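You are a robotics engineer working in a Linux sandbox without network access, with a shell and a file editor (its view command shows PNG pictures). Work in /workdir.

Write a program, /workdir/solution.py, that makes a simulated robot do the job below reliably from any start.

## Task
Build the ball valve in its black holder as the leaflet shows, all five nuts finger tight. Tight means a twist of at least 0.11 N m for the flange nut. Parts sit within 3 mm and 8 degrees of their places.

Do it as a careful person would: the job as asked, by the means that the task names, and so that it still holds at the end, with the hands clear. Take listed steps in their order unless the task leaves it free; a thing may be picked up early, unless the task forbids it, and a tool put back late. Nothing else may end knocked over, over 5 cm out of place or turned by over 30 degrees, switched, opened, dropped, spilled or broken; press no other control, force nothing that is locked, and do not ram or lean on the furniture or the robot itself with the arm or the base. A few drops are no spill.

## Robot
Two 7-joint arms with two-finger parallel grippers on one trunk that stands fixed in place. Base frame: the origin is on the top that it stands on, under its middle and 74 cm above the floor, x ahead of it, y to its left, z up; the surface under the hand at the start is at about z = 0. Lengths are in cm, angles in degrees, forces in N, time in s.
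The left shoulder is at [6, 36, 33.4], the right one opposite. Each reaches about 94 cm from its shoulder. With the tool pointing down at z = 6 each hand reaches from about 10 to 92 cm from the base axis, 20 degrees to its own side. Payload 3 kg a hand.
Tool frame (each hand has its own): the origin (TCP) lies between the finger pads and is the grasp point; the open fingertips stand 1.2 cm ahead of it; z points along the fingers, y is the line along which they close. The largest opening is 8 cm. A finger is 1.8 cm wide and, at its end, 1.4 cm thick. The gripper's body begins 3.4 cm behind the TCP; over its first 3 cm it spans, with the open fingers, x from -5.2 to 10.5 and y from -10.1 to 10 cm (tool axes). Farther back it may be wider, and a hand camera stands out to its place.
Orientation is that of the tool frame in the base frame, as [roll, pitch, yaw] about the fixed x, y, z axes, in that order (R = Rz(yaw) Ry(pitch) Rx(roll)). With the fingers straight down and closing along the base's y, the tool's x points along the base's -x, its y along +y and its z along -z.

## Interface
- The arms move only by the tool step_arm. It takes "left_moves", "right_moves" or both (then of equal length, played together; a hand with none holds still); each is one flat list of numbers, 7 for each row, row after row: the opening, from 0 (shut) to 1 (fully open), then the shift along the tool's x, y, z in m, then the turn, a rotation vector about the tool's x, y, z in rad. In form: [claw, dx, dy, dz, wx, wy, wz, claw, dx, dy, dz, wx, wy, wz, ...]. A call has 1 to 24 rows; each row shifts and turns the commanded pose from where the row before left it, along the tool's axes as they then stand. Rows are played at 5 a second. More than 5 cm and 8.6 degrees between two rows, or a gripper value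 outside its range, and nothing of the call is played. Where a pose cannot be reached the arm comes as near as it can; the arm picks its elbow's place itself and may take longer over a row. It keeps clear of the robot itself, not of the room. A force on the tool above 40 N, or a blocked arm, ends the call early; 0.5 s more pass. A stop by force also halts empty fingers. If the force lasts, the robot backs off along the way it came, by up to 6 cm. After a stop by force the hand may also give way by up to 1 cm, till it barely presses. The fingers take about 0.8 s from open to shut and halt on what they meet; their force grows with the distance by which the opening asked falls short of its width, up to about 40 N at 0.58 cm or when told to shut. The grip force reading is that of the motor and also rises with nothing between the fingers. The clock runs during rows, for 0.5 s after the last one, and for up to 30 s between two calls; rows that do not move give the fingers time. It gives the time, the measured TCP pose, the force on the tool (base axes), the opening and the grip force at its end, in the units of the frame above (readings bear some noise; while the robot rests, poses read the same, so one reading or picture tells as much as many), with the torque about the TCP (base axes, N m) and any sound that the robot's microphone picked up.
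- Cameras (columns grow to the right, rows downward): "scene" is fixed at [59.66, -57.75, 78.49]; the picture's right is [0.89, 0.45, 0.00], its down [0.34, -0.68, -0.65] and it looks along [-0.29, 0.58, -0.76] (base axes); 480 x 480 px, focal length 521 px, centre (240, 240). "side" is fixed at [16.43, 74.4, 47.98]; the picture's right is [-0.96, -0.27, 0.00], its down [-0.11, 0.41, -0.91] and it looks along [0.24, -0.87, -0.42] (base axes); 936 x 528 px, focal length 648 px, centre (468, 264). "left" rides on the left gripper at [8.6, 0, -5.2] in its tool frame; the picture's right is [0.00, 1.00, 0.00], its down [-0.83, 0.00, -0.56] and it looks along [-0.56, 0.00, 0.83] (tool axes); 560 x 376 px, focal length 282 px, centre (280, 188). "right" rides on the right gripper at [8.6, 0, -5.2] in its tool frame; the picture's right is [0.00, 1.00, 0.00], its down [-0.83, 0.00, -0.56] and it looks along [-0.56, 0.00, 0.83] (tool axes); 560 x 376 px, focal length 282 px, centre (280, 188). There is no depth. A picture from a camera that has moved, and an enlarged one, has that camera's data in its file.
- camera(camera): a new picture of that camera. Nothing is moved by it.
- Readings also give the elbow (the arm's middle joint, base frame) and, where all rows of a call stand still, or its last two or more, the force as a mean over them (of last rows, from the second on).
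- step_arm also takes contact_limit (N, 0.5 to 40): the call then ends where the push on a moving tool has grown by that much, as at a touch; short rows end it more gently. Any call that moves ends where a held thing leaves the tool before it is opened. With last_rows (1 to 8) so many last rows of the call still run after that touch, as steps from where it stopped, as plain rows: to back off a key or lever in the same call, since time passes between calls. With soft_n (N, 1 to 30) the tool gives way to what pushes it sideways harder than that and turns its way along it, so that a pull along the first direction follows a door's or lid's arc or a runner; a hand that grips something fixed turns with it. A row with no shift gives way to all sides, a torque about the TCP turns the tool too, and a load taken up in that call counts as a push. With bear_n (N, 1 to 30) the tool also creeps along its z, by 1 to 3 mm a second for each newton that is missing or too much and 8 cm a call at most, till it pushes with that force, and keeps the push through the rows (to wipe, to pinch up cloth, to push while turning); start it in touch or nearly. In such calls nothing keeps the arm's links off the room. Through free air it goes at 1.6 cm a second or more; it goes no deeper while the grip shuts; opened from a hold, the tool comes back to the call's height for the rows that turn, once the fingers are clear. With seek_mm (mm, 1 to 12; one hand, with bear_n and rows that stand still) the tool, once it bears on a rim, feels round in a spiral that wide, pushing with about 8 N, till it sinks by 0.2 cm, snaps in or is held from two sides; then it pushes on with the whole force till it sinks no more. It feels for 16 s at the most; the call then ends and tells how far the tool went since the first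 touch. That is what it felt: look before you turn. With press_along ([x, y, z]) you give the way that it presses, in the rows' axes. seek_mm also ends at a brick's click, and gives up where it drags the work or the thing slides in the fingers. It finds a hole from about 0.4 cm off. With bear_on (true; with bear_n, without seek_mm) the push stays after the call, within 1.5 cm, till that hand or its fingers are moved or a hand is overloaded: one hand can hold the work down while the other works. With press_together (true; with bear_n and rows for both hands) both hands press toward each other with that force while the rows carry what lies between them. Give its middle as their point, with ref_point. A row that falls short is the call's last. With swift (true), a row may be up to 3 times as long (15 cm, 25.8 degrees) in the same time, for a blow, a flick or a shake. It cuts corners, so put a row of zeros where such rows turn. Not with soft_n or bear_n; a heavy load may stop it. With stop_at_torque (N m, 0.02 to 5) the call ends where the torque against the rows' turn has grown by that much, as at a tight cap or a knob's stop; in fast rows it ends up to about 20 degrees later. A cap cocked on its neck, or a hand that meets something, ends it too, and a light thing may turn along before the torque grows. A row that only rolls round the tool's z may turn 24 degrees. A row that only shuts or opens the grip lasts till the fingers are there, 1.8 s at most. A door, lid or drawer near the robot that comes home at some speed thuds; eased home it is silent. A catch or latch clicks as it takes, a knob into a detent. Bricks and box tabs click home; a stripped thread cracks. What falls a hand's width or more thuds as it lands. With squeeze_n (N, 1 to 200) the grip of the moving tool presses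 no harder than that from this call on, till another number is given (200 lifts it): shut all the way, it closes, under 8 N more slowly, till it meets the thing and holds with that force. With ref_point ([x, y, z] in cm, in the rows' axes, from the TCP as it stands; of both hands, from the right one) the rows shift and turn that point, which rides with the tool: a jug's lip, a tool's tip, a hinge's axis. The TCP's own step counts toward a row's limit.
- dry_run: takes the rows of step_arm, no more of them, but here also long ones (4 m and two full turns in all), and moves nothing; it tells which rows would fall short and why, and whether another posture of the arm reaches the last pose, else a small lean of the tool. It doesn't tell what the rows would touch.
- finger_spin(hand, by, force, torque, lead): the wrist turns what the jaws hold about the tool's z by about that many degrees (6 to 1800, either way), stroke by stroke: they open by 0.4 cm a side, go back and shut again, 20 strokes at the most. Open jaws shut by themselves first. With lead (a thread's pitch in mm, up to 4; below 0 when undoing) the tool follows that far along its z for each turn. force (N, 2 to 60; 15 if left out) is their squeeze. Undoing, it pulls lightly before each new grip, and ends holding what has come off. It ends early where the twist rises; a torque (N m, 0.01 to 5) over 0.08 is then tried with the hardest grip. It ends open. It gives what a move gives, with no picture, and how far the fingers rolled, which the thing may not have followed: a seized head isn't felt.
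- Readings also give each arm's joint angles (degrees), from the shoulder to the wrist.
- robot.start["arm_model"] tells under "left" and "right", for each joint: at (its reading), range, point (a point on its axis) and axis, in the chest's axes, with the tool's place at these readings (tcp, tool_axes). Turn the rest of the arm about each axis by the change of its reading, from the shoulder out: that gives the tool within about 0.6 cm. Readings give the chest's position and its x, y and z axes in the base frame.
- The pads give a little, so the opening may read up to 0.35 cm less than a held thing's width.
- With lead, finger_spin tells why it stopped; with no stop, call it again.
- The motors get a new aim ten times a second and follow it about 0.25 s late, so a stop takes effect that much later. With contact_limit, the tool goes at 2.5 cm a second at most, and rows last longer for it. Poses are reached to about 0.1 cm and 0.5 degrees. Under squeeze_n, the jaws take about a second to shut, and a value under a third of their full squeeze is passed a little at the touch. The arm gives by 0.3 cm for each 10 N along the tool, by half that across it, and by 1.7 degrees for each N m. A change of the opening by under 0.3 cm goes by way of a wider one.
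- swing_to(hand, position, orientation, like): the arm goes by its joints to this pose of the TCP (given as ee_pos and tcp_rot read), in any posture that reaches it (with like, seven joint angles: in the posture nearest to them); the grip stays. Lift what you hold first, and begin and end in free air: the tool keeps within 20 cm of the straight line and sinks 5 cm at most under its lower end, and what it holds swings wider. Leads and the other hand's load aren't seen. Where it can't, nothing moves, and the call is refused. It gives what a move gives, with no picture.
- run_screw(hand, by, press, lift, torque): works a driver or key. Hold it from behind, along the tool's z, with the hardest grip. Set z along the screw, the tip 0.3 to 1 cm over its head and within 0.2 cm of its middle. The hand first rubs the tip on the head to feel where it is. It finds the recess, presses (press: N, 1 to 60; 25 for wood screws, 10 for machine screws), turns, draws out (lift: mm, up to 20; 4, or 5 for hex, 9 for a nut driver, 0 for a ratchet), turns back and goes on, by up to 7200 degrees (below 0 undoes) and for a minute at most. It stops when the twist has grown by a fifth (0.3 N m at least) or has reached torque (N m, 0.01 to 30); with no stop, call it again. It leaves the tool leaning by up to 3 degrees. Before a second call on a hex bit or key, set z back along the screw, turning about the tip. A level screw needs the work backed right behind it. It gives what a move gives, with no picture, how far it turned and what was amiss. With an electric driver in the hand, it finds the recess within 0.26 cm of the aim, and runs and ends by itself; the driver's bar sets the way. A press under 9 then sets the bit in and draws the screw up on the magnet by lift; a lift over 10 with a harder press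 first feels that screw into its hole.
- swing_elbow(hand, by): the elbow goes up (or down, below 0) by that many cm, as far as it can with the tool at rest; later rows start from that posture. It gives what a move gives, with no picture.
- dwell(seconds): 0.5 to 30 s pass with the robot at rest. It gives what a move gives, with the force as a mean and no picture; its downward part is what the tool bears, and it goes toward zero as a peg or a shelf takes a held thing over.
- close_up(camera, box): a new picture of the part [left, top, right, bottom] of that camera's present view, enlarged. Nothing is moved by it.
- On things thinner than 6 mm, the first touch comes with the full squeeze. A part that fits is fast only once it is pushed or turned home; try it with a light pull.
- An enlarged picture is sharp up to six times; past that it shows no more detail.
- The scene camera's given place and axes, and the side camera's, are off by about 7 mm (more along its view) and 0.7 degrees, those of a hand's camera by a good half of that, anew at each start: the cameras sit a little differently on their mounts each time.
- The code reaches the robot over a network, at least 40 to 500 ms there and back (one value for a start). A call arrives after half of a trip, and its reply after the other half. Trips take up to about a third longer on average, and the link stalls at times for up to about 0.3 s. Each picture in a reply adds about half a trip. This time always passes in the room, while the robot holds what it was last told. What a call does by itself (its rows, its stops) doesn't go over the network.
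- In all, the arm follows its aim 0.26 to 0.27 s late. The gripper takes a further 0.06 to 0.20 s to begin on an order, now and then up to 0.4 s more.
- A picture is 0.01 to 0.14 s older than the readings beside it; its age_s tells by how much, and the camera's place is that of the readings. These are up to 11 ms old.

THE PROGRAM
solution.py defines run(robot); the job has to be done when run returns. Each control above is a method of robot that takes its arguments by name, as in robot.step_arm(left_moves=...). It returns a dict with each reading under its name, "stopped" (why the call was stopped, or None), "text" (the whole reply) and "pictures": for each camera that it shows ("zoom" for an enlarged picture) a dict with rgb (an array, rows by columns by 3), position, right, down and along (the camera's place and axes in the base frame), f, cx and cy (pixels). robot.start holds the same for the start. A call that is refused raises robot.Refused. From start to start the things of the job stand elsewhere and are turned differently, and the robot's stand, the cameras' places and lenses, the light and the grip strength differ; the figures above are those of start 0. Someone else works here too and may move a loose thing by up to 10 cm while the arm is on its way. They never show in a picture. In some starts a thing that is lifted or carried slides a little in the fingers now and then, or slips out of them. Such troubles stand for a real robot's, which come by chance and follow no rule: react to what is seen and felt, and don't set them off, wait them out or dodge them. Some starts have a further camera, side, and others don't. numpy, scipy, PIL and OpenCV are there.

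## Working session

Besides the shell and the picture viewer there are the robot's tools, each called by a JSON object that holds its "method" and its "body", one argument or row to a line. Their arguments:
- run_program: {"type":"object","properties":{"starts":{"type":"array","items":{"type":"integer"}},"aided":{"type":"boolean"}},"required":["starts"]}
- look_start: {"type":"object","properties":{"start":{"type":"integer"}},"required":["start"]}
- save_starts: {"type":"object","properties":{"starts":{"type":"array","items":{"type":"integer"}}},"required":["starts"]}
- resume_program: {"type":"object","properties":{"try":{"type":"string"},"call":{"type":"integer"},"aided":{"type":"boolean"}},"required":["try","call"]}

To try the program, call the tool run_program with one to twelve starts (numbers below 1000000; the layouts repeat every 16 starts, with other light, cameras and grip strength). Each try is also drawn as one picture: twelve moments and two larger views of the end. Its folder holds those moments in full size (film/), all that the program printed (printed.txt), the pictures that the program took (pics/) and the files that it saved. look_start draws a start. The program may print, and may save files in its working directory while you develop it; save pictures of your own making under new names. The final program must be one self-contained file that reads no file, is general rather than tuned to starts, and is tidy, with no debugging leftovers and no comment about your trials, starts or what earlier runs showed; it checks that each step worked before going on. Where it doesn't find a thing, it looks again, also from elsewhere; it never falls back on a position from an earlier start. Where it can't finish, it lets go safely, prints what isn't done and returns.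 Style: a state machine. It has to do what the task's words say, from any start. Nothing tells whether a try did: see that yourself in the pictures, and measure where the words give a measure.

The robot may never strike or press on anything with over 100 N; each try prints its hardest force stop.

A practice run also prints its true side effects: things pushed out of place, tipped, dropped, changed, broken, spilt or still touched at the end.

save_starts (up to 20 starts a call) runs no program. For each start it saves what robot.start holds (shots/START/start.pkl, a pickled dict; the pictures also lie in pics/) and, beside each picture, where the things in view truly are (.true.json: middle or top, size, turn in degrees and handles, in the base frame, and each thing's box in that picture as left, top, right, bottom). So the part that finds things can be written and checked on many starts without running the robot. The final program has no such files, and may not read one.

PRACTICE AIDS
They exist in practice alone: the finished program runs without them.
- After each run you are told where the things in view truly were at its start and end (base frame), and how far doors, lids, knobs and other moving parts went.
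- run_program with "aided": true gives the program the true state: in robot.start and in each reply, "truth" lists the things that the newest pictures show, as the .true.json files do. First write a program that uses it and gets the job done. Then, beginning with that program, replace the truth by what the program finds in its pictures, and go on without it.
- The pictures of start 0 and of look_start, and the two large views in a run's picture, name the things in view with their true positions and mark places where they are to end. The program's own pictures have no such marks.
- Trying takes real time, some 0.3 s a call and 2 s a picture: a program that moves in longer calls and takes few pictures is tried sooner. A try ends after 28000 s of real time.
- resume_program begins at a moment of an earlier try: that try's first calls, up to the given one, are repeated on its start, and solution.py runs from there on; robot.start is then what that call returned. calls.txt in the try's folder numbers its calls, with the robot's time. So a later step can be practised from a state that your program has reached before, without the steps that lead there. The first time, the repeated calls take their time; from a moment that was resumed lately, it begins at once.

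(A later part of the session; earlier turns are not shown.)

```bash
cd /workdir; cat src/j_grips.py
```

```text
# ---------------------------------------------------------------- grips

FINGERTIP = 1.2
HOVER = 4.5
PUSH = 6  # how far a part that is hemmed in is pushed
STROKE = 60.0  # degrees that a nut is turned between two grips


@dataclass
class Pinch:
    """Where a part may be taken between the fingers, in the part's own frame."""
    centre: tuple
    width: float
    face: tuple  # half the level length and half the height of the faces that the pads meet
    depth: float  # how far the fingertips should reach past the centre
    slants: tuple  # pitches of the hand about the line along which the fingers close
    yaws: tuple = (0,)
    rolls: tuple = (0,)  # tilts of that line against the part
    asides: tuple = (0,)  # shifts of the hand across its pads
    cost: float = 0.0
    exact: bool = True  # if not, the part may shift as the pads close, and has to be laid down and taken anew
    endwise: bool = False  # the fingers close along the part's axis


def toppled(centre, diameter, face, height, yaws=(0,)):
    """The pinches for a small round part that lies on its side or upside down."""
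    return [Pinch(centre, diameter, face, 0.4, STEEP, yaws, asides=either_way(0, 0.4), cost=0.5, exact=False),
            Pinch((0, 0, 0), height, (0.4, 0.4 * diameter), 0.5, either_way(0, 15), yaws, either_way(0, 10),
                  cost=0.8, exact=False, endwise=True)]


LEVEL, LEANING = either_way(0, 4, 8, 12, 20), either_way(0, 10, 20, 30, 40)
STEEP = either_way(48, 56, 64, 72, 82, 100, 120, 135, 143)
ALL_ROUND = tuple(range(0, 180, 15))
PINCHES = {
    SEAT: [Pinch((0, 0, 1.5), 0.62, (1.2, 0.38), 0.6, LEANING, (90,)),
           Pinch((0, 0, 0.9), 3.8, (0.3, 0.5), 0.5, STEEP, cost=0.5, exact=False)],
    BALL: [Pinch((0, 0, 7.0), 0.81, (0.4, 0.45), 0.2, LEANING, (0, 90)),
           Pinch((0, 0, 5.4), 1.19, (0, 0.5), 0.5, either_way(35, 48, 56, 64, 72), ALL_ROUND, cost=0.8),
           Pinch((0, 0, 3.4), 1.19, (0, 0.5), 0.6, either_way(64, 82, 100), ALL_ROUND, cost=0.8, exact=False)],
    THRUST_WASHER: [Pinch((0, 0, 0), 2.2, (0, 0.135), 0.45, LEVEL)],
    GASKET: [*[Pinch((x, 0, 0), 5.6, (0.5, 0.1), 0.5, LEVEL, rolls=rolls, cost=cost, exact=0 in rolls)
               for x, cost in ((3.0, 0), (2.4, 0.3), (1.5, 0.6), (0, 1))
               for rolls in (either_way(0, 3), either_way(6, 8, 10.5))],
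             *[Pinch(centre, width, (0.7, 0.1), 0.6, LEVEL, (yaw,), either_way(0, 10), cost=0.5, exact=False)
               for centre, width, yaw in (((3.37, 0, 0), 2.25, 90), ((0, 2.38, 0), 0.85, 0), ((1.1, 2.38, 0), 0.85, 0))]],
    BONNET: [Pinch((0, 0, 1.65), 2.8, (0, 0.6), 0.25, LEANING, ALL_ROUND)],
    NUT: [Pinch((0, 0, 0.05), 1.3, (0.35, 0.5), 0.25, LEANING),
          Pinch((0, 0, 0.05), 1.5, (0, 0.5), 0.25, LEANING, (30,), cost=0.5),
          *toppled((0, 0, -0.55), 1.66, (0, 0), 1.18, (0, 30))],
    PACKING_RING: [Pinch((0, 0, 0), 2.0, (0, 0.37), 0.22, LEANING), *toppled((0, 0, 0), 2.0, (0, 0.37), 0.76)],
    BUSH: [Pinch((0, 0, 0.25), 2.73, (0, 0.37), 0.3, LEANING), *toppled((0, 0, 0.25), 2.73, (0, 0.37), 1.28)],
    LEVER: [Pinch((x, 0, 0), 1.93, (0.9, 0.26), 0.6, LEANING, (yaw,), rolls, cost=cost, exact=rolls == (0,))
            for x, yaw, cost in ((-2.8, 0, 0), (-1.6, 0, 0.5), (0, 0, 1), (-2.8, 180, 2))
            for rolls in ((0,), either_way(12, 22, 32))],
    STEEL_WASHER: [Pinch((0, 0, 0), 2.15, (0, 0.1), 0.3, LEVEL)],
}


class Grip:
    """One pinch with one attitude of the hand.  tool is the hand's pose in the part's frame."""

    def __init__(self, kind, pinch, yaw, slant, roll=0, aside=0):
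        self.width, self.centre, self.exact = pinch.width, np.array(pinch.centre, float), pinch.exact
        self.cost = pinch.cost + abs(slant) / 90 + abs(roll) / 30 + abs(aside) / 2
        self.thin = 0 < pinch.face[1] < 0.15
        self.full_bite = np.clip(2 * pinch.face[1], 0.35, 0.6) if pinch.face[1] else 0.45
        level = frame(pinch.centre) @ turn(Z, yaw) @ turn(X, 90 * pinch.endwise)
        self.faces = apply(level, [[(a * pinch.face[0], side * pinch.width / 2, b * pinch.face[1])
                                    for a in (-1, 0, 1) for b in np.linspace(-1, 1, 7)] for side in (1, -1)])
        steep = pinch.slants not in (LEANING, LEVEL)
        depth = pinch.depth + pinch.width / 2 * abs(np.sin(np.radians(roll)))
        aside += 0 if steep else 0.4 * np.clip(slant / 30, -1, 1)
        self.tool = level @ turn(X, roll) @ pointing(0, slant) @ shift(aside, 0, depth - FINGERTIP)
        away = -self.tool[:3, 2] if steep else level[:3, 2]
        opening = pinch.width * (1 + abs(roll) / 100) + 0.1
        fingers = Shape(finger_blocks(opening), 5.0)
        for _ in range(30):
            deeper = frame(-0.1 * away) @ self.tool
            if max(fingers.depth(apply(inverse(deeper), kind.shape.rims[0])).max(),
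                   kind.shape.depth(apply(deeper, finger_points(opening))).max()) < 0:
                break
            self.tool = frame(0.05 * away) @ self.tool

    def bite(self, held):
        """How deep the faces lie between the pads, as a share of a full bite.  held: the part in the tool's frame."""
        x, _, z = np.moveaxis(apply(held, self.faces), -1, 0)
        return min(np.minimum(0.9 - np.abs(x), FINGERTIP - z).max(1).min() / self.full_bite, 1.0)

    def centred(self, held):
        """The part's pose in the tool's frame once the pads have closed on it."""
        centre = apply(held, self.centre)
        squared = align(held[:3, :3] @ self.tool[:3, 1], Y)
        return frame(centre * [1, 0, 1]) @ squared @ frame(-centre) @ held


@functools.cache
def grips_of(kind, fine=False):
    """All grips for a kind of part, or the exact ones in finer steps for a part that is hemmed in."""
    grips = []
    for pinch in PINCHES[kind]:
        yaws, slants = pinch.yaws, pinch.slants
        if fine:
            slants = np.interp(np.arange(3 * len(slants) - 2) / 3, range(len(slants)), slants) if pinch.exact else ()
            yaws = yaws if pinch.face[0] or len(yaws) > 1 else np.add(yaws, (-5, 0, 5))
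        grips += [Grip(kind, pinch, *way) for way in itertools.product(yaws, slants, pinch.rolls, pinch.asides)]
    return [grip for grip in grips if grip.bite(inverse(grip.tool)) > 0.35]


@dataclass(eq=False)
class Reach:
    """A pose of the tool for picking or placing, and the pose of the part that goes with it."""
    tool: np.ndarray
    part: np.ndarray
    cost: float
    lift: float  # how much higher the hand has to stay so as to touch nothing
    grip: Grip
    opening: float
    arm: Arm = None
    joints: np.ndarray = None

    @property
    def raised(self):
        return shift(z=self.lift) @ self.tool

    @property
    def held(self):
        return inverse(self.raised) @ self.part

    def like(self, other):
        return self.arm is other.arm and angle_between(self.tool[:3, 2], other.tool[:3, 2]) < 15 \
            and angle_of(inverse(self.tool) @ other.tool) < 50 and distance(self.tool, other.tool) < 8


def lean_cost(tools):
    return np.degrees(np.arccos(np.clip(-tools[:, 2, 2], -1, 1))) / 70


def pick_options(grip, poses, least_bite, terrain):
    """The ways to close this grip on a part; poses are all the same to the eye."""
    tools = poses @ grip.tool
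    usable = (tools[:, 2, 2] < -0.6) & (np.abs(tools[:, 2, 1]) < 0.6)
    poses, tools, found = poses[usable], tools[usable], {}
    for spare, extra in ((0.6, 0.4), (1.4, 0.0)) if usable.any() else ():
        gaps = terrain.hand_gaps(tools, grip.width, grip.width + spare)
        lifts = np.maximum((-0.07 if grip.thin else 0.08) - gaps[:, 0], 0)
        costs = grip.cost + extra + lean_cost(tools) + (gaps[:, 1:] + lifts[:, None] < -0.02) @ [0.6, 0.2]
        for k, (pose, tool, lift, cost) in enumerate(zip(poses, tools, lifts, costs)):
            option = Reach(tool, pose, cost, lift, grip, grip.width + spare)
            bite = grip.bite(option.held)
            option.cost += 2.5 * (1 - bite)
            if bite > least_bite and (k not in found or option.cost < found[k].cost):
                found[k] = option
    return list(found.values())


def place_options(grip, held, goals, terrain):
    """The ways to bring the held part to one of the goals, or to just above it."""
    tools = goals.poses @ inverse(held)
    usable = (tools[:, 2, 2] < -0.3) & (np.abs(tools[:, 2, 1]) < 0.6)
    poses, tools = goals.poses[usable], tools[usable]
    if not usable.any():
        return []
    lifts = np.maximum(0.1 - terrain.hand_gaps(tools, grip.width, grip.width + 0.8), 0)
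    tight = lifts[:, 1] > goals.drop
    chosen = np.where(tight, lifts[:, 0], lifts[:, 1])
    costs = 0.4 * tight + 0.15 * (lifts[:, 2] > goals.drop) + 0.6 * chosen / goals.drop + 0.5 * lean_cost(tools)
    return [Reach(tool, pose, cost, lift, grip, grip.width + 0.8)
            for tool, pose, cost, lift in zip(tools, poses, costs + goals.costs[usable], chosen) if lift <= goals.drop]


def reachable(arm, options, above):
    """Those of the options that the arm reaches, also from so far above, with their postures; the best first."""
    if not options:
        return []
    tools = np.array([option.raised for option in options])
    joints, margins = arm.postures(np.concatenate([tools, shift(z=above) @ tools]))
    joints, margins = joints[:len(tools)], margins.reshape(2, -1).min(0)
    costs = 0.06 * np.maximum(18 - margins, 0) + 0.06 * np.abs(joints - arm.joints).max(1)
    found = [replace(option, cost=option.cost + cost, arm=arm, joints=posture)
             for option, cost, posture, margin in zip(options, costs, joints, margins) if margin > 4]
    return cheapest(found)


def cheapest(options, count=None):
    return sorted(options, key=lambda option: option.cost)[:count]


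def diverse(options, count):
    """The best options, passing over those that are much like a better one."""
    chosen = []
    for option in cheapest(options):
        if len(chosen) < count and not any(option.like(other) for other in chosen):
            chosen.append(option)
    return chosen


def plan(bench, grips, poses, least_bite, goals, terrain):
    """Ways to pick a part from which the same arm can bring it to one of the goals, the best first."""
    choices, plans = [], []
    for grip in grips:
        picks = cheapest(pick_options(grip, poses, least_bite, terrain))
        places = cheapest(place_options(grip, picks[0].held, goals, terrain), 40) if picks else []
        if places:
            choices.append((picks[0].cost + places[0].cost, picks, places))
    for least, picks, places in sorted(choices, key=lambda choice: choice[0]):
        if plans and least > cheapest(plans)[0].cost + (-0.2 if len(diverse(plans, 6)) == 6 else 1.0):
            break
        for arm in bench.arms:
            starts = reachable(arm, picks, 10)
            ends = reachable(arm, places, 8) if starts else []
            for start in starts if ends else []:
                onward = min(end.cost + 0.08 * np.abs(end.joints - start.joints).max() for end in ends)
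                plans.append(replace(start, cost=start.cost + onward + bench.awkwardness(arm, start.part[:3, 3])))
    return diverse(plans, 6)


def push_options(bench, spot, terrain):
    """For each open way, the best pose from which the shut fingers can push a part along it, and where that ends."""
    kind, middle, hemmed, options = spot.kind, spot.pose[:3, 3], bench.terrain(), []
    hull, floor = apply(spot.pose, kind.shape.hull), kind.lowest(spot.pose)
    lift = np.clip(middle[2] - floor - 0.2, 0, 0.4) - 0.03
    for way in headings(16):
        if terrain.gaps(np.array([frame(k * way) @ spot.pose for k in range(1, PUSH + 1)]), kind.shape.hull)[:, 0].min() < -0.1:
            continue
        pushes = []
        for side, skew, pitch in itertools.product(range(0, 360, 90), either_way(0, 18), (0, -15, -27, 15, 30, 45)):
            attitude = align(X, way) @ pointing(side + skew, pitch)
            fingers = apply(attitude, finger_points(0.002))
            fingers = fingers[fingers[:, 2] < fingers[:, 2].min() + hull[:, 2].max() - floor]
            back = np.max(fingers @ way) - np.min((hull - middle) @ way) + 0.4
            origin = (middle - back * way - np.cross(Z, way) * np.median(fingers @ np.cross(Z, way))) * [1, 1, 0]
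            tool = frame(origin + (floor + lift - fingers[:, 2].min()) * Z) @ attitude
            gaps = terrain.hand_gaps(np.array([frame(k * way) @ tool for k in np.linspace(0, PUSH + 0.4, 5)]), 0.002)
            if min(gaps[:, 0].min(), hemmed.hand_gaps(tool[None], 0.002)[0, 0]) > -0.08:
                cost = abs(pitch) / 60 + abs(skew) / 40 + 0.3 * (gaps[:, 1:] < -0.08).any(0).sum()
                pushes.append(Reach(tool, frame(PUSH * way) @ spot.pose, cost, 0.0, grips_of(kind)[0], 0.0))
        options += free_options(bench, pushes, middle)[:1]
    return options


def free_options(bench, options, point):
    """The options that an arm which is not steadying the lever reaches, the best first."""
    return cheapest([replace(option, cost=option.cost + bench.awkwardness(arm, point))
                     for arm in bench.arms if not arm.steadying for option in reachable(arm, options, 10)])


def spin_options(bench, nut, home):
    """Upright poses of the hand round a nut that is home, from which it can roll half a stroke either way."""
    grip, terrain, options = cheapest(grips_of(NUT))[0], bench.terrain(without=NUT.shape), []
    rolls = np.array([turn(Z, roll) for roll in np.linspace(-0.6, 0.7, 7) * STROKE])
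    for yaw in range(0, 360, 10):
        tool = home @ turn(Z, yaw) @ grip.tool
        gaps = terrain.hand_gaps(tool @ rolls, 1.3, 2.1).min(0)
        if gaps[0] > 0:
            behind_stem = angle_between(tool[:2, 0], (bench.holder - home)[:2, 3]) < 45 and home[2, 3] < 10
            cost = (gaps[1:] < 0) @ [1.0, 0.3] + 0.4 * behind_stem
            options.append(Reach(tool, home, cost, max(nut[2, 3] - home[2, 3], 0), grip, 2.1))
    return diverse([option for option in free_options(bench, options, nut[:3, 3])
                    if option.arm.chain.margin(option.joints, 6) > STROKE], 4)


def squaring_options(bench, ball):
    """Ways to take the square of the stem, above the gland bush."""
    terrain, options = bench.terrain(without=BALL.shape), []
    for yaw, slant in itertools.product(range(0, 360, 90), either_way(0, 10, 20)):
        grip = Grip(BALL, PINCHES[BALL][0], yaw, slant)
        lift = max(0.15 - terrain.hand_gaps(ball[None] @ grip.tool, 0.8, 2.4)[0, 0], 0)
        if lift < 0.4:
            options.append(Reach(ball @ grip.tool, ball, grip.cost + lift, lift, grip, 2.4))
    return diverse(free_options(bench, options, ball[:3, 3]), 4)


def steadying_options(bench, lever):
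    """Ways to set the fingers as a fork round the lever's end, which leave room for the other hand above the stem."""
    terrain, options = bench.terrain(without=LEVER.shape), []
    for (yaw, side), slant, skew in itertools.product(((0, 1), (180, -1)), (25, 35, 45, 55, 65), either_way(0, 15, 25)):
        width = 1.93 + 2.3 * np.tan(np.radians(abs(skew))) / np.cos(np.radians(slant))
        grip = Grip(LEVER, Pinch((2.7, 0, 0), width, (0.9, 0.26), 1.2, ()), yaw + skew, side * slant)
        if terrain.hand_gaps(lever[None] @ grip.tool, width + 2)[0, 2] > 0:
            cost = abs(slant - 55) / 30 + abs(skew) / 20 + 0.5 * (side > 0)
            options.append(Reach(lever @ grip.tool, lever, cost, 0.0, grip, width + 2))
    return reachable(max(bench.arms, key=lambda arm: arm.base @ lever[:3, 0]), options, 12)[:8]
```

```bash
cd /workdir; sed -n 1,300p src/l_job.py
```

```text
# ---------------------------------------------------------------- the job


@dataclass(eq=False)
class Step:
    """One part of the leaflet.  The heights are counted from its place, which is in the holder's frame."""
    kind: Kind
    place: np.ndarray
    entry: float  # where it first meets what guides it
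    release: float  # from where it finds home by itself
    on_stem: bool = False


def lever_place(yaw=0.0, sag=0.0):
    """The lever on the stem.  Till its nut is tight, its end hangs down by some degrees."""
    return turn(Z, yaw) @ shift(z=11.05 + 0.02 * sag) @ turn(Y, sag) @ shift(x=-HUB)


STUD_NUTS = [Step(NUT, shift(*stud, 7.98), 1.35, 0.95) for stud in STUDS]
STEPS = [
    Step(SEAT, shift(-1.9, 0, 4), 4.15, 1.9),
    Step(SEAT, shift(1.9, 0, 4), 4.15, 1.9),
    Step(BALL, shift(z=4), 5.0, 0.3),
    Step(THRUST_WASHER, shift(z=6.0), 7.35, 4.3, True),
    Step(GASKET, shift(z=6.4), 2.45, 1.5),
    Step(BONNET, shift(z=7.3), 6.65, 1.5, True),
    *STUD_NUTS,
    Step(PACKING_RING, shift(z=8.87), 4.7, 1.5, True),
    Step(BUSH, shift(z=9.9), 3.95, 0.6, True),
    Step(LEVER, lever_place(), 2.65, 0.35, True),
    Step(STEEL_WASHER, shift(z=11.7), 1.6, 1.1, True),
    Step(NUT, shift(z=12.4), 1.4, 1.0, True),
]
STEM_TOP = 13.15
SAGS = (0, 3.5, 7)
LEVER_YAW = 2.5  # the last nut drags the stem clockwise through the play in the lever's hole; this evens that out
SETBACKS = 12  # how often one step may go wrong


class Job:
    """The state machine.  Each state does one thing, checks it and returns the next state."""

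    def __init__(self, robot):
        self.todo = list(STEPS)
        self.bench = Bench(robot, [step.kind for step in STEPS])
        self.setbacks = 0
        self.spot = None  # where the present part lies
        self.passed = []  # spots whose parts could not be taken
        self.tried = []  # ways of taking it that failed
        self.arm = self.grip = None
        self.held = None  # the part's pose in the tool's frame
        self.placing = self.twin = None  # how the hand will put it in
        self.placed = None  # where it was seen after that
        self.doubtful = []  # the stud nuts that may have eased since they were tightened
        self.rounds = 0  # how many of them have been tried again
        self.squared = False  # whether the stem is known to stand along the pipe

    @property
    def step(self):
        return self.todo[0]

    @property
    def kind(self):
        return self.step.kind

    def run(self):
        state = self.orient
        while state:
            state = self.advance(state)

    def advance(self, state):
        try:
            state = state()
        except Exception as trouble:
            print(f"{self.kind.name if self.todo else 'at the end'}: {trouble}")
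            self.setbacks += 1
            state = self.recover
        return self.give_up if state and self.setbacks > SETBACKS else state

    def next_state(self):
        if not self.bench.calibrated:
            return self.orient
        if self.held is not None:
            return self.put_down
        if self.placed is not None:
            return self.inspect
        if self.doubtful:
            return self.go_round
        if not self.todo:
            return self.finish
        return self.square_up if self.kind is LEVER and not self.squared else self.find

    # ------------------------------------------------------------ states

    def orient(self):
        self.bench.find_fixtures()
        return self.survey

    def survey(self):
        """Note where the parts lie.  The ball is tall, so its place has to be known exactly from the start."""
        self.bench.survey(self.bench.table(), [kind for kind in KINDS if kind is not SEAT])
        self.bench.find(BALL)
        return self.find

    def find(self):
        others = [spot for spot in self.bench.spots if spot.kind is self.kind and spot not in self.passed]
        self.spot = self.bench.find(self.kind, self.passed if others else [])
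        return self.pick

    def pick(self):
        """Take the part in a grip that lets it be put in or, failing that, be laid somewhere better."""
        bench, kind, refused = self.bench, self.kind, []
        for options, onward in self.ways_to_pick(self.spot.pose, bench.terrain(self.spot)):
            options = [option for option in options if not any(map(option.like, refused))]
            options.sort(key=lambda option: sum(map(option.like, self.tried)))
            if reach := self.approach(options, self.goal(0)[:3, 3]):
                break
            refused += options
        else:
            if self.spot in self.passed and self.placed is None:
                return self.push
            self.passed.append(self.spot)
            raise Trouble("it cannot be reached")
        view = bench.close_view(self.arm, apply(reach.part, reach.grip.centre), min(2 * kind.reach + 2, 10))
        part = fit(kind.shape, reach.part, self.spot.views + [view], (0.1, 0.1, 0.05, 2, 2, 3), (0.2, 0.12, 0.07, 0.05))
        if support(kind.shape, part, [view], 0.1) < 0.6 * kind.clarity:
            raise Trouble("it has moved")
        self.tried.append(reach)
        self.close_on(reach, part)
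        if self.placed is None:
            bench.spots.remove(self.spot)
            self.haul(shift(z=2) @ self.arm.aim, step=0.5)
        else:
            self.straighten()
        self.haul(shift(z=HOVER - 2) @ self.arm.aim)
        self.measure_held()
        self.tried = []
        return onward

    def push(self):
        """Push a part that no grip gets at out into the open."""
        spot, terrain = self.spot, self.bench.terrain(self.spot)
        options = push_options(self.bench, spot, terrain)
        reach = self.approach(sorted(options, key=lambda option: option.cost + self.prospect(option.part, terrain)))
        if reach is None:
            raise Trouble("it cannot be reached")
        if not self.arm.sink_to(reach.tool):
            self.arm.move(reach.part @ inverse(spot.pose) @ reach.tool, step=0.4, contact_limit=8)
            spot.point, spot.guesses, spot.views = reach.part[:3, 3], {self.kind: (reach.part, 0.9)}, []
        self.arm.move(shift(z=HOVER) @ self.arm.aim)
        self.passed.remove(spot)
        raise Trouble("it had to be pushed clear")

    def carry(self):
        """Bring the part to just above its place."""
        terrain = self.bench.terrain()
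        options = reachable(self.arm, place_options(self.grip, self.held, self.goals(), terrain), self.step.entry + 3)
        self.placing = self.bring(diverse(options, 4), self.goal(self.step.entry + 1.3) @ inverse(self.goal(0)), terrain)
        if self.placing is None:
            raise Trouble("its place cannot be reached")
        self.twin = inverse(self.goal(0)) @ self.placing.part
        if self.measure_held():
            self.setbacks += 1
            return self.carry
        return self.insert

    def insert(self):
        """Lower the part onto or into its place, and let go."""
        arm, step = self.arm, self.step
        nudges = [(0, 0), (0, 0)] + [radius * n for radius in (0.08, 0.16) for n in hexagon(1).normals]
        for attempt, nudge in enumerate(nudges):
            if step.on_stem:
                self.measure_stem([self.bench.close_view(arm, apply(self.bench.holder, [0, 0, 11.5]), 5)])
            heights = [step.entry + 0.65, step.entry + 0.35, *np.linspace(step.entry + 0.1, self.placing.lift + 0.03, 5)]
            way = [shift(*nudge) @ self.tool(height) for height in heights]
            if not arm.move(way[0], step=0.25, contact_limit=4) and not arm.home_in(way[1], step=0.15, contact_limit=4):
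                arm.home_in(*way[2:], step=0.15, contact_limit=4)
            self.check_grip()
            if attempt in ((0, 1, 2) if step.kind is NUT else (1,)) and not self.grip.thin and not self.is_in():
                arm.feel_in()
                self.check_grip()
            if self.is_in():
                self.placed = arm.pose @ self.held
                self.let_go(self.placing.opening)
                return self.check
            self.draw_off(at_height(arm.aim, self.tool(step.entry + 1.3)[2, 3]))
            if self.measure_held():
                self.setbacks += 1
                return self.carry
        self.squared = False
        raise Trouble("it does not go in")

    def check(self):
        """Draw back and see where the part has come to rest."""
        point, views = apply(self.goal(0), self.kind.focus), []
        for rise in (6, 10):
            self.arm.move(shift(z=rise) @ self.arm.aim)
            views.append(self.bench.close_view(self.arm, point + 2.5 * Z * (point[2] < 10), 10))
        return self.inspect(views)

    def inspect(self, views=()):
        """Look at the part's place, from further sides while there is doubt."""
        bench, kind, views = self.bench, self.kind, list(views)
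        point, worth, home = apply(self.goal(0), kind.focus), 0.0, False
        for arm in [self.arm] * 5 + [bench.other(self.arm)] * 2:
            if len(views) > 1:
                self.measure_stem(views)
                self.placed, worth = self.seek_placed(views)
                home = self.height(self.placed) < (self.step.release + 0.15 if kind is NUT else 0.22) \
                    and tilt_of(self.placed) < 11
            if len(views) > 4 or len(views) > 2 and home and worth > 0.7 or home and worth > 0.8:
                break
            if view := bench.look(arm, point + 2.5 * Z * (point[2] < 10), 12, views):
                views.append(bench.blocked(view))
        if worth > 0.6 and home:
            return self.tick_off if kind is not NUT else self.steady if self.step.on_stem else self.screw
        self.squared = False
        if worth <= 0.6:
            self.placed = None
            bench.survey_round(point)
            raise Trouble("it is not in its place")
        self.spot = Spot(self.placed[:3, 3], {kind: (self.placed, worth)}, views)
        self.setbacks += 1
        return self.pick

    def square_up(self):
        """Turn the ball along the pipe by the square of its stem, so that the lever will fit."""
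        bench, yaw = self.bench, self.stem_yaw()
        if reach := self.approach(squaring_options(bench, self.ball)):
            self.arm.sink_to(reach.raised)
            self.arm.set_opening(0)
            gripped = abs(self.arm.opening - reach.grip.width) < 0.12
            if gripped:
                self.swivel(-yaw)
                bench.built[BALL.shape] = [bench.holder @ turn(Z, -yaw) @ inverse(bench.holder) @ self.ball]
            self.arm.set_opening(reach.opening)
            self.arm.move(shift(z=HOVER) @ self.arm.aim)
            if not gripped:
                raise Trouble("the square of the stem was missed")
        self.squared = True
        return self.find

    def steady(self):
        """Keep the lever along the pipe with one hand, so that the stem cannot turn with its nut."""
        self.fork_lever(self.measure_lever())
        return self.screw

    def screw(self):
        home = self.goal(0)
        if self.step.on_stem:
            home[:2, 3] = (home + self.placed)[:2, 3] / 2
        self.placed = self.fasten(self.placed, home).nut
        if self.step is STUD_NUTS[-1]:
            self.doubtful = [0, 1, 2]
        return self.tick_off

    def go_round(self):
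        """Tightening one stud nut eases the others, so go round till each bears its twist without giving."""
        nuts, index = self.bench.built[NUT.shape], self.doubtful[0]
        spanner = self.fasten(nuts[index], self.bench.holder @ STUD_NUTS[index].place)
        nuts[index] = spanner.nut
        self.rounds += 1
        self.doubtful.pop(0)
        if spanner.given > 7 and self.rounds < 8:
            self.doubtful = [(index + k) % 4 for k in (1, 2, 3)]
        return self.next_state()

    def put_down(self):
        """Lay the part on an open stretch of the table, upright if the grip allows."""
        terrain = self.bench.terrain()
        for options in self.ways_to_lay(terrain):
            if option := self.bring(options, shift(z=2), terrain):
                break
        else:
            raise Trouble("there is no place to lay it")
        self.haul(shift(z=0.03) @ option.raised, step=0.2, contact_limit=4)
        self.let_go(option.opening)
        self.bench.spots.append(Spot(option.part[:3, 3], {self.kind: (option.part, 1.5)}))
        self.setbacks += 1
        return self.next_state()

    def tick_off(self):
        self.bench.built.setdefault(self.kind.shape, []).append(self.placed)
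        self.bench.wanted.remove(self.kind)
        self.bench.chart()
        self.todo.pop(0)
        self.setbacks, self.passed, self.placed = 0, [], None
        return self.next_state()

    def recover(self):
        self.free_lever()
        return self.next_state()

    def finish(self):
        """Let go of the lever, see that it lies along the pipe and take the hands away."""
        self.free_lever()
        yaw = self.measure_lever()
        if abs(yaw - LEVER_YAW) > 3:
            self.fork_lever(yaw)
            raise Trouble("the lever had to be set straight")
```

```bash
cd /workdir; sed -n 301,600p src/l_job.py; cat dev/e4.py dev/hooks.py dev/off.py dev/mk.sh; cat /tmp/a.py
```

```text
        self.withdraw()
        print("The valve is built.")

    def give_up(self):
        """Lay down what is held, take the hands away and say what is left."""
        for action in (self.free_lever, self.put_down, self.lower_and_release, self.withdraw):
            if self.held is not None or action in (self.free_lever, self.withdraw):
                    action()
        left = ["the stud nuts' last tightening"] * bool(self.doubtful) + [step.kind.name for step in self.todo]
        print("Not done:", ", ".join(left or ["setting the lever along the pipe"]))

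    # ------------------------------------------------------------ places

    @property
    def ball(self):
        return self.bench.built[BALL.shape][0]

    def stem_yaw(self):
        return wrap(yaw_of(self.ball) - yaw_of(self.bench.holder), 180)

    def goal(self, height):
        """The pose that the part should have at this height above its place."""
        holder, step = self.bench.holder, self.step
        pose = shift(z=height) @ holder @ step.place
        if not step.on_stem:
            return pose
        along = min(step.kind.lowest(pose), STEM_TOP) - self.ball[2, 3]
        lean = (apply(self.ball, along * Z) - holder[:3, 3]) * [1, 1, 0]
        return frame(lean * (np.clip((height - 2.5) / 2, 0, 1) if step.kind is BONNET else 1)) @ pose

    def goals(self):
        return Goals(self.goal(0) @ np.array(self.kind.twins), np.zeros(len(self.kind.twins)), self.step.release)

    def tool(self, height):
        return self.goal(height) @ self.twin @ inverse(self.held)

    def height(self, part):
        return (apply(part, self.kind.focus) - apply(self.goal(0), self.kind.focus))[2]

    def is_in(self):
        return self.height(self.arm.pose @ self.held) < self.step.release + 0.15

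    def ways_to_pick(self, part, terrain):
        """Lists of ways to pick the part, each with the state that follows; firm grips come first."""
        bench, kind = self.bench, self.kind
        poses = part @ np.array(kind.twins)
        rests = functools.cache(lambda: bench.resting_places(kind, part, bench.arms_for(part[:3, 3])[0], terrain))
        for fine, least_bite in ((False, 0.6), (True, 0.6), (False, 0.35)):
            grips = grips_of(kind, fine)
            yield plan(bench, [grip for grip in grips if grip.exact], poses, least_bite, self.goals(), terrain), self.carry
            yield plan(bench, grips, poses, least_bite, rests(), terrain), self.put_down

    def prospect(self, part, terrain):
        """How hard it would be to take the part from this pose."""
        return next((k + options[0].cost for k, (options, _) in enumerate(self.ways_to_pick(part, terrain)) if options), 20)

    def ways_to_lay(self, terrain):
        """Lists of ways to lay the held part down.  On its side, it matters how it can be taken from there."""
        def cost(option):
            return option.cost + (self.prospect(option.part, terrain) if tilt_of(option.part) > 60 else 0)

        for anyhow in (False, True):
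            rests = self.bench.resting_places(self.kind, self.arm.pose @ self.held, self.arm, terrain, anyhow)
            options = place_options(self.grip, self.held, rests, terrain)
            options = diverse(reachable(self.arm, cheapest(options, 150), 6), 6)
            yield sorted(options, key=cost) if options and tilt_of(options[0].part) > 60 else options

    # ------------------------------------------------------------ moves

    def approach(self, options, *points):
        """Go to hover over the first of the options that an arm really reaches."""
        for option in options:
            self.bench.use(option.arm, option.tool[:3, 3], *points)
            self.arm, self.grip = option.arm, option.grip
            if self.arm.get_above(option.raised, option.joints):
                self.arm.claw = min(option.opening, WIDE_OPEN)
                if not self.arm.move(shift(z=HOVER) @ option.raised):
                    return option
        return None

    def close_on(self, reach, part):
        arm = self.arm
        tool = shift(z=reach.lift) @ part @ inverse(reach.part) @ reach.tool
        arm.sink_to(tool)
        if arm.pose[2, 3] > tool[2, 3] + 0.3:
            raise Trouble("the fingers met something")
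        if reach.grip.thin and reach.lift:  # the tips have to brush what the part lies on
            arm.move(shift(z=-0.15) @ arm.aim)
        arm.set_opening(0)
        if abs(arm.opening - reach.grip.width + 0.1) > 0.3:
            arm.set_opening(reach.opening)
            raise Trouble("the grip missed")
        self.held = reach.grip.centred(inverse(arm.pose) @ part)

    def haul(self, *poses, **options):
        """Move with the part in hand."""
        stopped = self.arm.move(*poses, **options)
        self.check_grip()
        return stopped

    def straighten(self):
        """Set a part that sits askew on the valve square to its place, and take it off."""
        part, self.placed = self.arm.pose @ self.held, None
        self.twin = min(self.kind.twins, key=lambda twin: angle_of(inverse(self.goal(0) @ twin) @ part))
        height = self.height(part) + self.kind.reach * np.sin(np.radians(tilt_of(part)))
        self.draw_off(self.tool(height + 0.1), self.tool(height + 2))

    def draw_off(self, *poses):
        """Lift the part from the valve.  The housing lies loose in its holder, so a part that jams is let go."""
        if self.haul(*poses, step=0.3, turn_step=2, contact_limit=7):
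            self.arm.move(shift(z=-0.4) @ self.arm.aim, step=0.15, contact_limit=10)
            self.placed = self.arm.pose @ self.held
            self.let_go(self.grip.width + 0.8)
            raise Trouble("it jams")

    def check_grip(self):
        if self.arm.opening < 0.3:
            point = self.arm.pose[:3, 3]
            self.let_go(WIDE_OPEN)
            self.bench.survey_round(point)
            raise Trouble("it slipped out")

    def bring(self, options, rise, terrain):
        """Carry the part to hover over the first of the options in reach, by a low way if any of them has one."""
        for low, option in itertools.product((True, False), options):
            hover = rise @ option.tool
            self.bench.use(self.arm, hover[:3, 3])
            if low:
                ways = self.low_ways(hover, option.joints, terrain)
                way = next((way for way in ways[:3] if self.arm.can_move(*way, option.raised)), None)
                arrived = way and not self.haul(*way)
            else:
                arrived = self.arm.get_above(option.raised, option.joints)
                self.check_grip()
            if arrived and not self.haul(hover):
                return option
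        return None

    def low_ways(self, goal, joints, terrain):
        """Ways to above the goal that are no higher than they have to be, the lowest first.  Some first step aside."""
        arm, chain, ways = self.arm, self.arm.chain, []
        load = apply(self.held, np.vstack([self.kind.shape.hull, self.kind.shape.rims[0]]))
        asides = np.array([frame(12 * heading) @ arm.aim for heading in headings(8)])
        postures, reached = chain.solve(asides, np.tile(arm.joints, (len(asides), 1)))
        end = chain.solve(goal[None], joints[None])[0][0]
        for via, count in [(arm.joints, 0)] + [(posture, 16) for posture in postures[reached]]:
            way = chain.forward(np.vstack([np.linspace(arm.joints, via, count, False), np.linspace(via, end, 61)]))[0]
            way[0], way[-1] = arm.aim, goal
            gaps = np.minimum(terrain.hand_gaps(way, self.grip.width), terrain.gaps(way, load))
            gaps = np.where(np.arange(len(way)) < min(count, 3), gaps[:, 0], gaps[:, 2])
            needed = ndimage.maximum_filter1d(way[:, 2, 3] - gaps + max(2, 0.4 * self.kind.reach), 9)  # long parts may swing
            needed[0], needed[-1] = max(needed[0], way[0, 2, 3]), max(needed[-1], goal[2, 3])
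            heights = np.maximum.accumulate(needed)
            if heights[-1] < CRUISE + 5:
                ways.append((heights[-1] + heights.mean() + count / 4, list(map(at_height, way[::4], heights[::4]))))
        return [way for _, way in sorted(ways, key=lambda entry: entry[0])]

    def let_go(self, opening):
        self.arm.set_opening(opening)
        self.held = None

    def lower_and_release(self):
        gap = self.bench.terrain().gaps(self.arm.aim[None], apply(self.held, self.kind.shape.hull))[0, 0]
        self.arm.move(shift(z=0.2 - gap) @ self.arm.aim, step=0.25, contact_limit=4)
        self.let_go(self.grip.width + 1)

    def withdraw(self):
        for arm in sorted(self.bench.arms, key=lambda arm: arm is not self.bench.active):
            if arm.parked is None:
                arm.park(arm.base + 50 * X)

    def swivel(self, degrees):
        """Turn the hand about the stem."""
        holder = self.bench.holder
        turns = [holder @ turn(Z, part) @ inverse(holder) for part in np.linspace(0, degrees, 2 + int(abs(degrees) / 4))]
        if self.arm.move(*[change @ self.arm.aim for change in turns[1:]], step=0.7, turn_step=4):
            raise Trouble("the stem does not turn")

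    def fork_lever(self, yaw):
        """Set the fingers loosely round the lever's end, which must stay free to rise, and turn it along the pipe."""
        bench = self.bench
        reach = self.approach(steadying_options(bench, bench.holder @ lever_place(yaw, SAGS[1])))
        if reach is None:
            raise Trouble("the lever cannot be held")
        self.arm.steadying = True
        if self.arm.sink_to(reach.tool):
            raise Trouble("the fingers met the lever")
        self.arm.set_opening(reach.grip.width + 0.25)
        self.swivel(LEVER_YAW - yaw)
        bench.built[LEVER.shape] = [bench.holder @ lever_place(LEVER_YAW, SAGS[1])]
        bench.chart()

    def free_lever(self):
        for arm in self.bench.arms:
            if arm.steadying:
                self.bench.use(arm, arm.pose[:3, 3])
                arm.set_opening(arm.claw + 2)
                arm.steadying = False
                self.bench.chart()
                arm.move(shift(z=HOVER) @ arm.aim, step=1.5)

    def fasten(self, nut, home):
        reach = self.approach(spin_options(self.bench, nut, home))
        if reach is None:
            raise Trouble("the fingers cannot get at the nut")
        spanner = Spanner(self.bench, reach, nut)
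        spanner.fasten()
        return spanner

    # ------------------------------------------------------------ measuring

    def measure_held(self):
        """See whether the part has slid or tipped between the fingers; follow it and say so if it has."""
        kind, tool = self.kind, self.arm.pose
        before = tool @ self.held
        view = self.bench.close_view(self.arm, apply(before, kind.focus) - 0.4 * Z, min(2 * kind.reach + 3, 12))
        after = slid(kind, before, apply(before, self.grip.centre), tool[:3, 1], view)
        if kind is BALL:  # its cup hides which way its bore runs
            worths = [best_fit(kind, [after @ turn(Z, yaw)], [view], (0.05, 0.05, 0.05, 1, 1, 3))[1] for yaw in (0, 90)]
            after = after @ turn(Z, 90) if worths[1] > max(worths[0] + 0.04, 0.7) else after
        if after is before or apply(inverse(tool) @ after, kind.shape.hull)[:, 2].min() > FINGERTIP:
            return False
        self.held = inverse(tool) @ after
        if support(kind.shape, after, [view], 0.06) < 0.7 * kind.clarity:
            raise Trouble("it has shifted in the fingers")
        return True

    def measure_stem(self, views):
        """Follow the ball, which is free to turn and to lean a little."""
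        bench = self.bench
        if BALL.shape in bench.built:
            load = [] if self.held is None else [(self.kind.shape, self.arm.pose @ self.held)]
            upright = bench.holder @ shift(z=4) @ turn(Z, self.stem_yaw())
            spread = (0.03, 0.03, 0.02, 1.5, 1.5, 0 if self.squared else 3 if BONNET.shape in bench.built else 15)
            clear = [view.without(BALL.shape, load) for view in views]
            bench.built[BALL.shape] = [fit(BALL.shape, self.ball, clear, spread, (0.2, 0.12, 0.07, 0.05, 0.04), upright)]

    def measure_lever(self):
        """Look at the lever on the stem and return its turn from the pipe."""
        bench, views = self.bench, []
        middle = apply(bench.holder @ lever_place(), -2 * X)
        for arm in [bench.active] * 2 + [bench.other(bench.active)] * 2:
            if view := bench.look(arm, middle, 17, views):
                views.append(bench.blocked(view).without(LEVER.shape))
            if len(views) > 1:
                poses = [bench.holder @ lever_place(yaw, sag) for yaw in np.arange(-45, 46, 1.5) for sag in SAGS]
                found = [pose for _, pose in search(LEVER.shape, poses, views, grid(0, 1), LEVER.grain)[:3]]
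                lever, worth = best_fit(LEVER, found, views, (0.1, 0.15, 0.15, 1, 2, 1))
                if worth > 0.7:
                    bench.built[LEVER.shape] = [lever]
                    return yaw_of(inverse(bench.holder) @ lever)
        raise Trouble("the lever is not to be seen")

    def seek_placed(self, views):
        """The pose of the part that has been let go, at home unless it is plainly higher, and its merit."""
        kind, goal = self.kind, self.goal(0)
        poses = [goal @ turn(Z, yaw) for yaw in (range(0, 60, 10) if kind is NUT else [0])]
        if kind is LEVER:
            poses = [goal @ inverse(lever_place()) @ lever_place(yaw, sag) for yaw in range(-9, 10, 3) for sag in SAGS]
        offsets = grid(0.1, 0.1, np.arange(0, self.step.entry + 0.5, 0.1))
        low, high = ([pose for _, pose in search(kind.shape, poses, views, each, kind.grain)[:2]]
                     for each in (grid(0, 1), offsets))
        home = best_fit(kind, low, views, (0.05, 0.05, 0.04, 1, 1, 3))
        elsewhere = best_fit(kind, high, views, (0.05, 0.05, 0.15, 3, 3, 6))
        best = elsewhere if elsewhere[1] > home[1] + 0.08 else home
        if best[1] < 0.75 and len(views) > 2:
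            askew = [goal @ frame(kind.focus) @ turn(axis, tilt) @ shift(*-np.array(kind.focus))
                     for tilt in (7, 14, 21, 28) for axis in headings(8)]
            offsets = grid(0.4, 0.2, np.arange(0.2, self.step.entry + 1, 0.2))
            found = [pose for _, pose in search(kind.shape, askew, views, offsets, 1.5 * kind.grain)[:4]]
            tipped = best_fit(kind, found, views, (0.2, 0.2, 0.2, 5, 5, 6))
            best = tipped if tipped[1] > max(best[1] + 0.15, 0.75) else best
        return best


def run(robot):
    Job(robot).run()
# ---- job hooks
import io, os
NAMES={'valve seat':'seat','valve ball':'ball','bonnet gasket':'gasket','valve bonnet':'bonnet','flange nut':'nut','valve lever':'lever'}
def idmap(robot):
    D={'robot':robot}
    for i,K in enumerate(KINDS):
        D['k%d'%i]=K; D['s%d'%i]=K.shape
    for i,S in enumerate(STEPS): D['step%d'%i]=S
    for n in 'HOLDER HOLDER_MARKS RACKS SHOULDERS PEGS TRAYS LEAFLET_STAND'.split(): D[n]=globals()[n]
    return D
def save_ck(job,state,robot):
    R={id(v):k for k,v in idmap(robot).items()}
    class P(pickle.Pickler):
        def persistent_id(s,o):
            if id(o) in R: return R[id(o)]
            if isinstance(o,Terrain): return 'none'
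            if isinstance(o,type) and o.__name__ in globals() and globals()[o.__name__] is o: return 'cls:'+o.__name__
        def reducer_override(s,o):
            if type(o).__name__ in globals() and globals()[type(o).__name__] is type(o) and hasattr(o,'__dict__'):
                d=dict(o.__dict__)
                if isinstance(o,View): d['_gradients']={}; d['_responses']={}
                return object.__new__,(type(o),),d
            return NotImplemented
    rd=job.bench.arms[0].readings; rd.pop('pictures',None)
    with open('ck%04d_%s.pkl'%(DEV['calls'],state),'wb') as f: P(f).dump((job,state,DEV['calls'],DEV['n']))
def load_ck(path,robot):
    D=idmap(robot)
    class U(pickle.Unpickler):
        def persistent_load(s,k): return None if k=='none' else globals()[k[4:]] if k.startswith('cls:') else D[k]
    job,state,DEV['calls'],DEV['n']=U(open(path,'rb')).load()
    job.bench.chart()
    return job,state
def hf(job,T):
    L=inverse(job.bench.holder)@T; return '%s yaw %.1f tilt %.1f'%(L[:3,3].round(2),yaw_of(L),tilt_of(L))
def truths(job,names=None,near=None,r=8):
    out=[]
    for t in DEV.get('now') or []:
        n=NAMES.get(t['name'],t['name']); c=np.array(t['centre'])
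        if (names is None or n in names) and np.linalg.norm((c-near)[:2])<r and 'housing' not in n and 'leaflet' not in n:
            out.append('%s %s y%d t%d'%(n[:6],apply(inverse(job.bench.holder),c).round(1),wrap(t['yaw']-yaw_of(job.bench.holder)),t['tilt']))
    return '; '.join(out)
def wrap_method(cls,name,after):
    f=getattr(cls,name)
    def g(self,*a,**k):
        pre=dict(self.__dict__); r=f(self,*a,**k); after(self,r,pre,*a,**k); return r
    g.__name__=name; setattr(cls,name,g)
JOB=[None]
def _held(j,r,pre):
    d=inverse(pre['held'])@j.held; fo=j.kind.focus
    log('  held v%d'%DEV['n'],'same' if not r else 'MOVED %s rot %s'%((apply(j.held,fo)-apply(pre['held'],fo)).round(2),np.degrees(rotvec(j.held@inverse(pre['held']))).round(1)),apply(j.held,fo).round(2),'open %.2f |'%j.arm.opening,*[apply(inverse(j.arm.pose),t['centre']).round(1) for t in DEV.get('now') or [] if NAMES.get(t['name'],t['name'])==j.kind.name and np.linalg.norm(t['centre']-j.arm.pose[:3,3])<7])
wrap_method(Job,'measure_held',_held)
wrap_method(Job,'measure_stem',lambda j,r,pre,V: BALL.shape in j.bench.built and log('  stem',[v.id for v in V],'top',apply(inverse(j.bench.holder)@j.ball,[0,0,9.15]).round(2),'yaw %.1f'%j.stem_yaw(),'|',truths(j,['ball'],j.ball[:3,3])))
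wrap_method(Job,'seek_placed',lambda j,r,pre,V: log('  placed',[v.id for v in V],hf(j,r[0]),'h %.2f merit %.2f'%(j.height(r[0]),r[1]),'|',truths(j,[j.kind.name],r[0][:3,3],5 if j.kind is LEVER else 1.8)))
wrap_method(Spanner,'measure',lambda p,r,pre: log('  nut v%d'%DEV['n'],hf(JOB[0],p.nut),'h %.2f'%p.height,'|',truths(JOB[0],['nut'],p.nut[:3,3],1.5),truths(JOB[0],['ball','lever'],p.nut[:3,3],6) if p.nut[2,3]>11 else ''))
wrap_method(Spanner,'spin',lambda p,r,pre,*a,**k: log('  spin',a,r))
_tighten=Spanner.tighten
def tighten(p):
    DEV['tq']=[]; r=_tighten(p); log('  tighten',r,'need %.3f given %.0f'%(p.needed,p.given),*DEV.pop('tq')); return r
Spanner.tighten=tighten
_play=Arm.play
def play(a,rows,**o):
    y=yaw_of(a.pose); r=_play(a,rows,**o)
    if 'tq' in DEV and 'stop_at_torque' in o: DEV['tq'].append('rolled %.1f open %.2f G %.0f F %s'%(wrap(y-yaw_of(a.pose)),a.opening,a.readings[a.name+'_grasp_force'],a.readings[a.name+'_contact_force']))
    return r
Arm.play=play
wrap_method(Job,'measure_lever',lambda j,r,pre: log('  lever v%d yaw %.1f'%(DEV['n'],r),hf(j,j.bench.built[LEVER.shape][0]),'|',truths(j,['ball','lever'],j.ball[:3,3],6)))
wrap_method(Job,'approach',lambda j,r,pre,O,*p: log('  approach',len(O),None if r is None else '#%d %s cost %.1f lean %.0f yaw %.0f lift %.2f w %.2f'%([o is r for o in O].index(True),r.arm.name,r.cost,angle_between(r.tool[:3,2],-Z),yaw_of(r.tool@DOWN),r.lift,r.grip.width)))
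wrap_method(Job,'close_on',lambda j,r,pre,reach,part: log('  gripped %.2f'%j.arm.opening,'refit',(part[:3,3]-reach.part[:3,3]).round(2),'err',(inverse(shift(z=reach.lift)@part@inverse(reach.part)@reach.tool)@j.arm.pose)[:3,3].round(2),'F',j.arm.readings[j.arm.name+'_contact_force']))
_so=Arm.set_opening
def set_opening(a,o):
    r=_so(a,o)
    if o==0: log('  shut -> %.2f G %.0f'%(a.opening,a.readings[a.name+'_grasp_force']),a.readings[a.name+'_contact_force'])
    return r
Arm.set_opening=set_opening
def _isin(j,r,pre):
    P=j.arm.pose@j.held; h=j.height(P)
    log('  in' if r else '  NOT IN','h %.2f'%h,'off',(apply(P,j.kind.focus)-apply(j.goal(h),j.kind.focus))[:2].round(2),'F',j.arm.readings[j.arm.name+'_contact_force'],'T',j.arm.readings[j.arm.name+'_wrist_torque'])
wrap_method(Job,'is_in',_isin)
wrap_method(Bench,'examine',lambda b,r,pre,spot,kind: log('  examine',kind.name,r,[v.id for v in spot.views],hf(JOB[0],spot.pose),{k.name[:6]:round(g[1],2) for k,g in spot.guesses.items()},'|',truths(JOB[0],None,spot.pose[:3,3],2.6 if kind is LEVER else 1.5)))
wrap_method(Bench,'survey',lambda b,r,pre,*a: log('  survey',len(a[0]),' '.join('%s%.2f(%.0f,%.0f)'%(s.kind.name[:4],s.merit(s.kind),*apply(inverse(b.holder),s.point)[:2]) for s in b.spots if s.kind)))
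import builtins,sys,resource
def print(*a,**k):
    e=sys.exc_info()[1]
    log('  PRINT',*a)
    if e is not None and not isinstance(e,Trouble): log(traceback.format_exc())
    builtins.print(*a,**k)
cv2.setNumThreads(1)
MAXSET=7; MAXREAL=6000
def STOP(job,state): return job.setbacks>=MAXSET or time.time()-DEV['t0']>MAXREAL
def run(robot):
    spy=Spy(robot); state='orient'
    try:
        if 'arm_model' in robot.start and not os.path.exists('/workdir/dev/resume_%s'%robot.start.get('time')): job=Job(spy)
        else:
            job,state=load_ck(open('/workdir/dev/resume.txt').read().strip(),spy)
            job.bench.arms[0].readings.update({k:v for k,v in robot.start.items() if k!='pictures'})
        JOB[0]=job; state=getattr(job,state)
        while state:
            log(state.__name__.upper(),job.kind.name if job.todo else '','cpu %.0f real %.0f rss %d'%(time.process_time(),time.time()-DEV['t0'],resource.getrusage(0).ru_maxrss/1024))
            if state.__name__ not in ('tick_off','recover'): save_ck(job,state.__name__,spy)
            if STOP and STOP(job,state): break
            state=job.advance(state)
        print('left:',len(job.todo),'sim %.0f cpu %.0f'%(DEV['time'],time.process_time()))
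    except Exception: log(traceback.format_exc()); builtins.print('CRASH see log')
# ---- development hooks
import pickle, time, traceback
np.set_printoptions(precision=2,suppress=True,linewidth=200)
LOG=open('log.txt','w')
DEV=dict(calls=0,time=0.,truth={},n=0,t0=time.time())
import builtins
def log(*a): builtins.print('[%d %.0fs]'%(DEV['calls'],DEV['time']),*a,file=LOG,flush=True)
class Spy:
    def __init__(s,robot): s._r=robot; s.start=robot.start; s.Refused=robot.Refused
    def __getattr__(s,name):
        f=getattr(s._r,name)
        def call(**kw):
            DEV['calls']+=1
            try: r=f(**kw)
            except s.Refused as e:
                DEV['calls']-=1; log('REFUSED',name,kw.get('hand'),np.round(kw.get('position',0),1),str(e)[:200]); raise
            DEV['time']=r.get('time',DEV['time']); DEV['last']=r
            for t in r.get('truth') or []: DEV['truth'][(t['name'],tuple(t['centre']))]=t
            if r.get('truth'): DEV['now']=r['truth']
            if name not in('camera','close_up'):
                ex=[l for l in r['text'].split('\n') if l and not l.startswith(('time','left_','right_','chest','stops so')) and 'allow a turn' not in l and 'every row is in reach' not in l]
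                if ex: log('   !',name,['touch' if 'changed by as much' in e or 'torque grew' in e else e[:260] for e in ex])
            return r
        return call
_picture=Arm.picture
def picture(self,point=None,size=None):
    v=_picture(self,point,size); DEV['n']+=1; v.id=DEV['n']; v.hand=self.name
    pickle.dump(dict(rgb=v.rgb,f=v.f,centre=v.centre,reported=v.reported,pose=v.pose,tool=self.pose,opening=self.opening,hand=self.name,truth=DEV['last'].get('truth'),point=point,size=size,call=DEV['calls'],tag=DEV.get('tag')),open('v%03d.pkl'%v.id,'wb'))
    return v
Arm.picture=picture
# offline access to checkpoints: exec this, then job,state=ck(run,name)
exec(open('/workdir/dev/vis.py').read())
import io,os,traceback
DEV=dict(calls=0,n=0)
def log(*a): print(*a)
_s=open('/workdir/dev/e4.py').read(); exec(_s[:_s.index('def truths(')])
class _R:
    class Refused(Exception): pass
def ck(run,name):
    f=sorted(glob.glob(f'/workdir/runs/{run}/ck{name}*.pkl'))[0]
    return load_ck(f,_R())
def lw(run,i,job=None):
    v=lv(run,i); v.masked[:]=0; v.blockers.append((Shape(finger_blocks(v.raw['opening']),5.0),v.raw['tool']))
    return job.bench.blocked(v) if job else v
cd /workdir; cat src/*.py dev/hooks.py $1 > solution.py
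python3 dev/smoke.py | tail -${N:-4}
exec(open('/workdir/dev/off.py').read())
j,_=ck('025_start63','0217'); t=j.bench.terrain(); arm=j.arm; chain=arm.chain
print('lean',angle_between(arm.aim[:3,2],-Z),'yaw',yaw_of(arm.aim@DOWN),t.hand_gaps(arm.aim[None],1.2))
O=next(o for o in j.ways_to_lay(t) if o)
asides=np.array([frame(12*h)@arm.aim for h in headings(8)]); P,ok=chain.solve(asides,np.tile(arm.joints,(8,1))); print(ok)
for o in O[:3:2]:
  for k,via in enumerate(P[:2]):
    way=chain.forward(np.vstack([np.linspace(arm.joints,via,16,False),np.linspace(via,o.joints,61)]))[0]
    g=t.hand_gaps(way,1.2)[:,2]; print(k,(way[:,2,3]-g)[::4].round(),way[::12,:2,3].round().tolist())
f=sorted(glob.glob('/workdir/runs/025_start63/ck0284_pick.pkl'))[0]; j,_=load_ck(f,_R()); t=j.bench.terrain(j.spot)
print('stem dir',j.spot.pose[:3,2].round(2),[(s.kind.name[:4] if s.kind else '?',s.point[:2].round().tolist()) for s in j.bench.spots if np.linalg.norm(s.point-j.spot.point)<22])
for k,way in enumerate(headings(16)):
    print(k*22.5,t.gaps(np.array([frame(k*way)@j.spot.pose for k in range(1,7)]),BALL.shape.hull)[:,0].round(1),'%.1f'%j.prospect(frame(6*way)@j.spot.pose,t),'%.1f'%j.prospect(frame(10*way)@j.spot.pose,t))
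```

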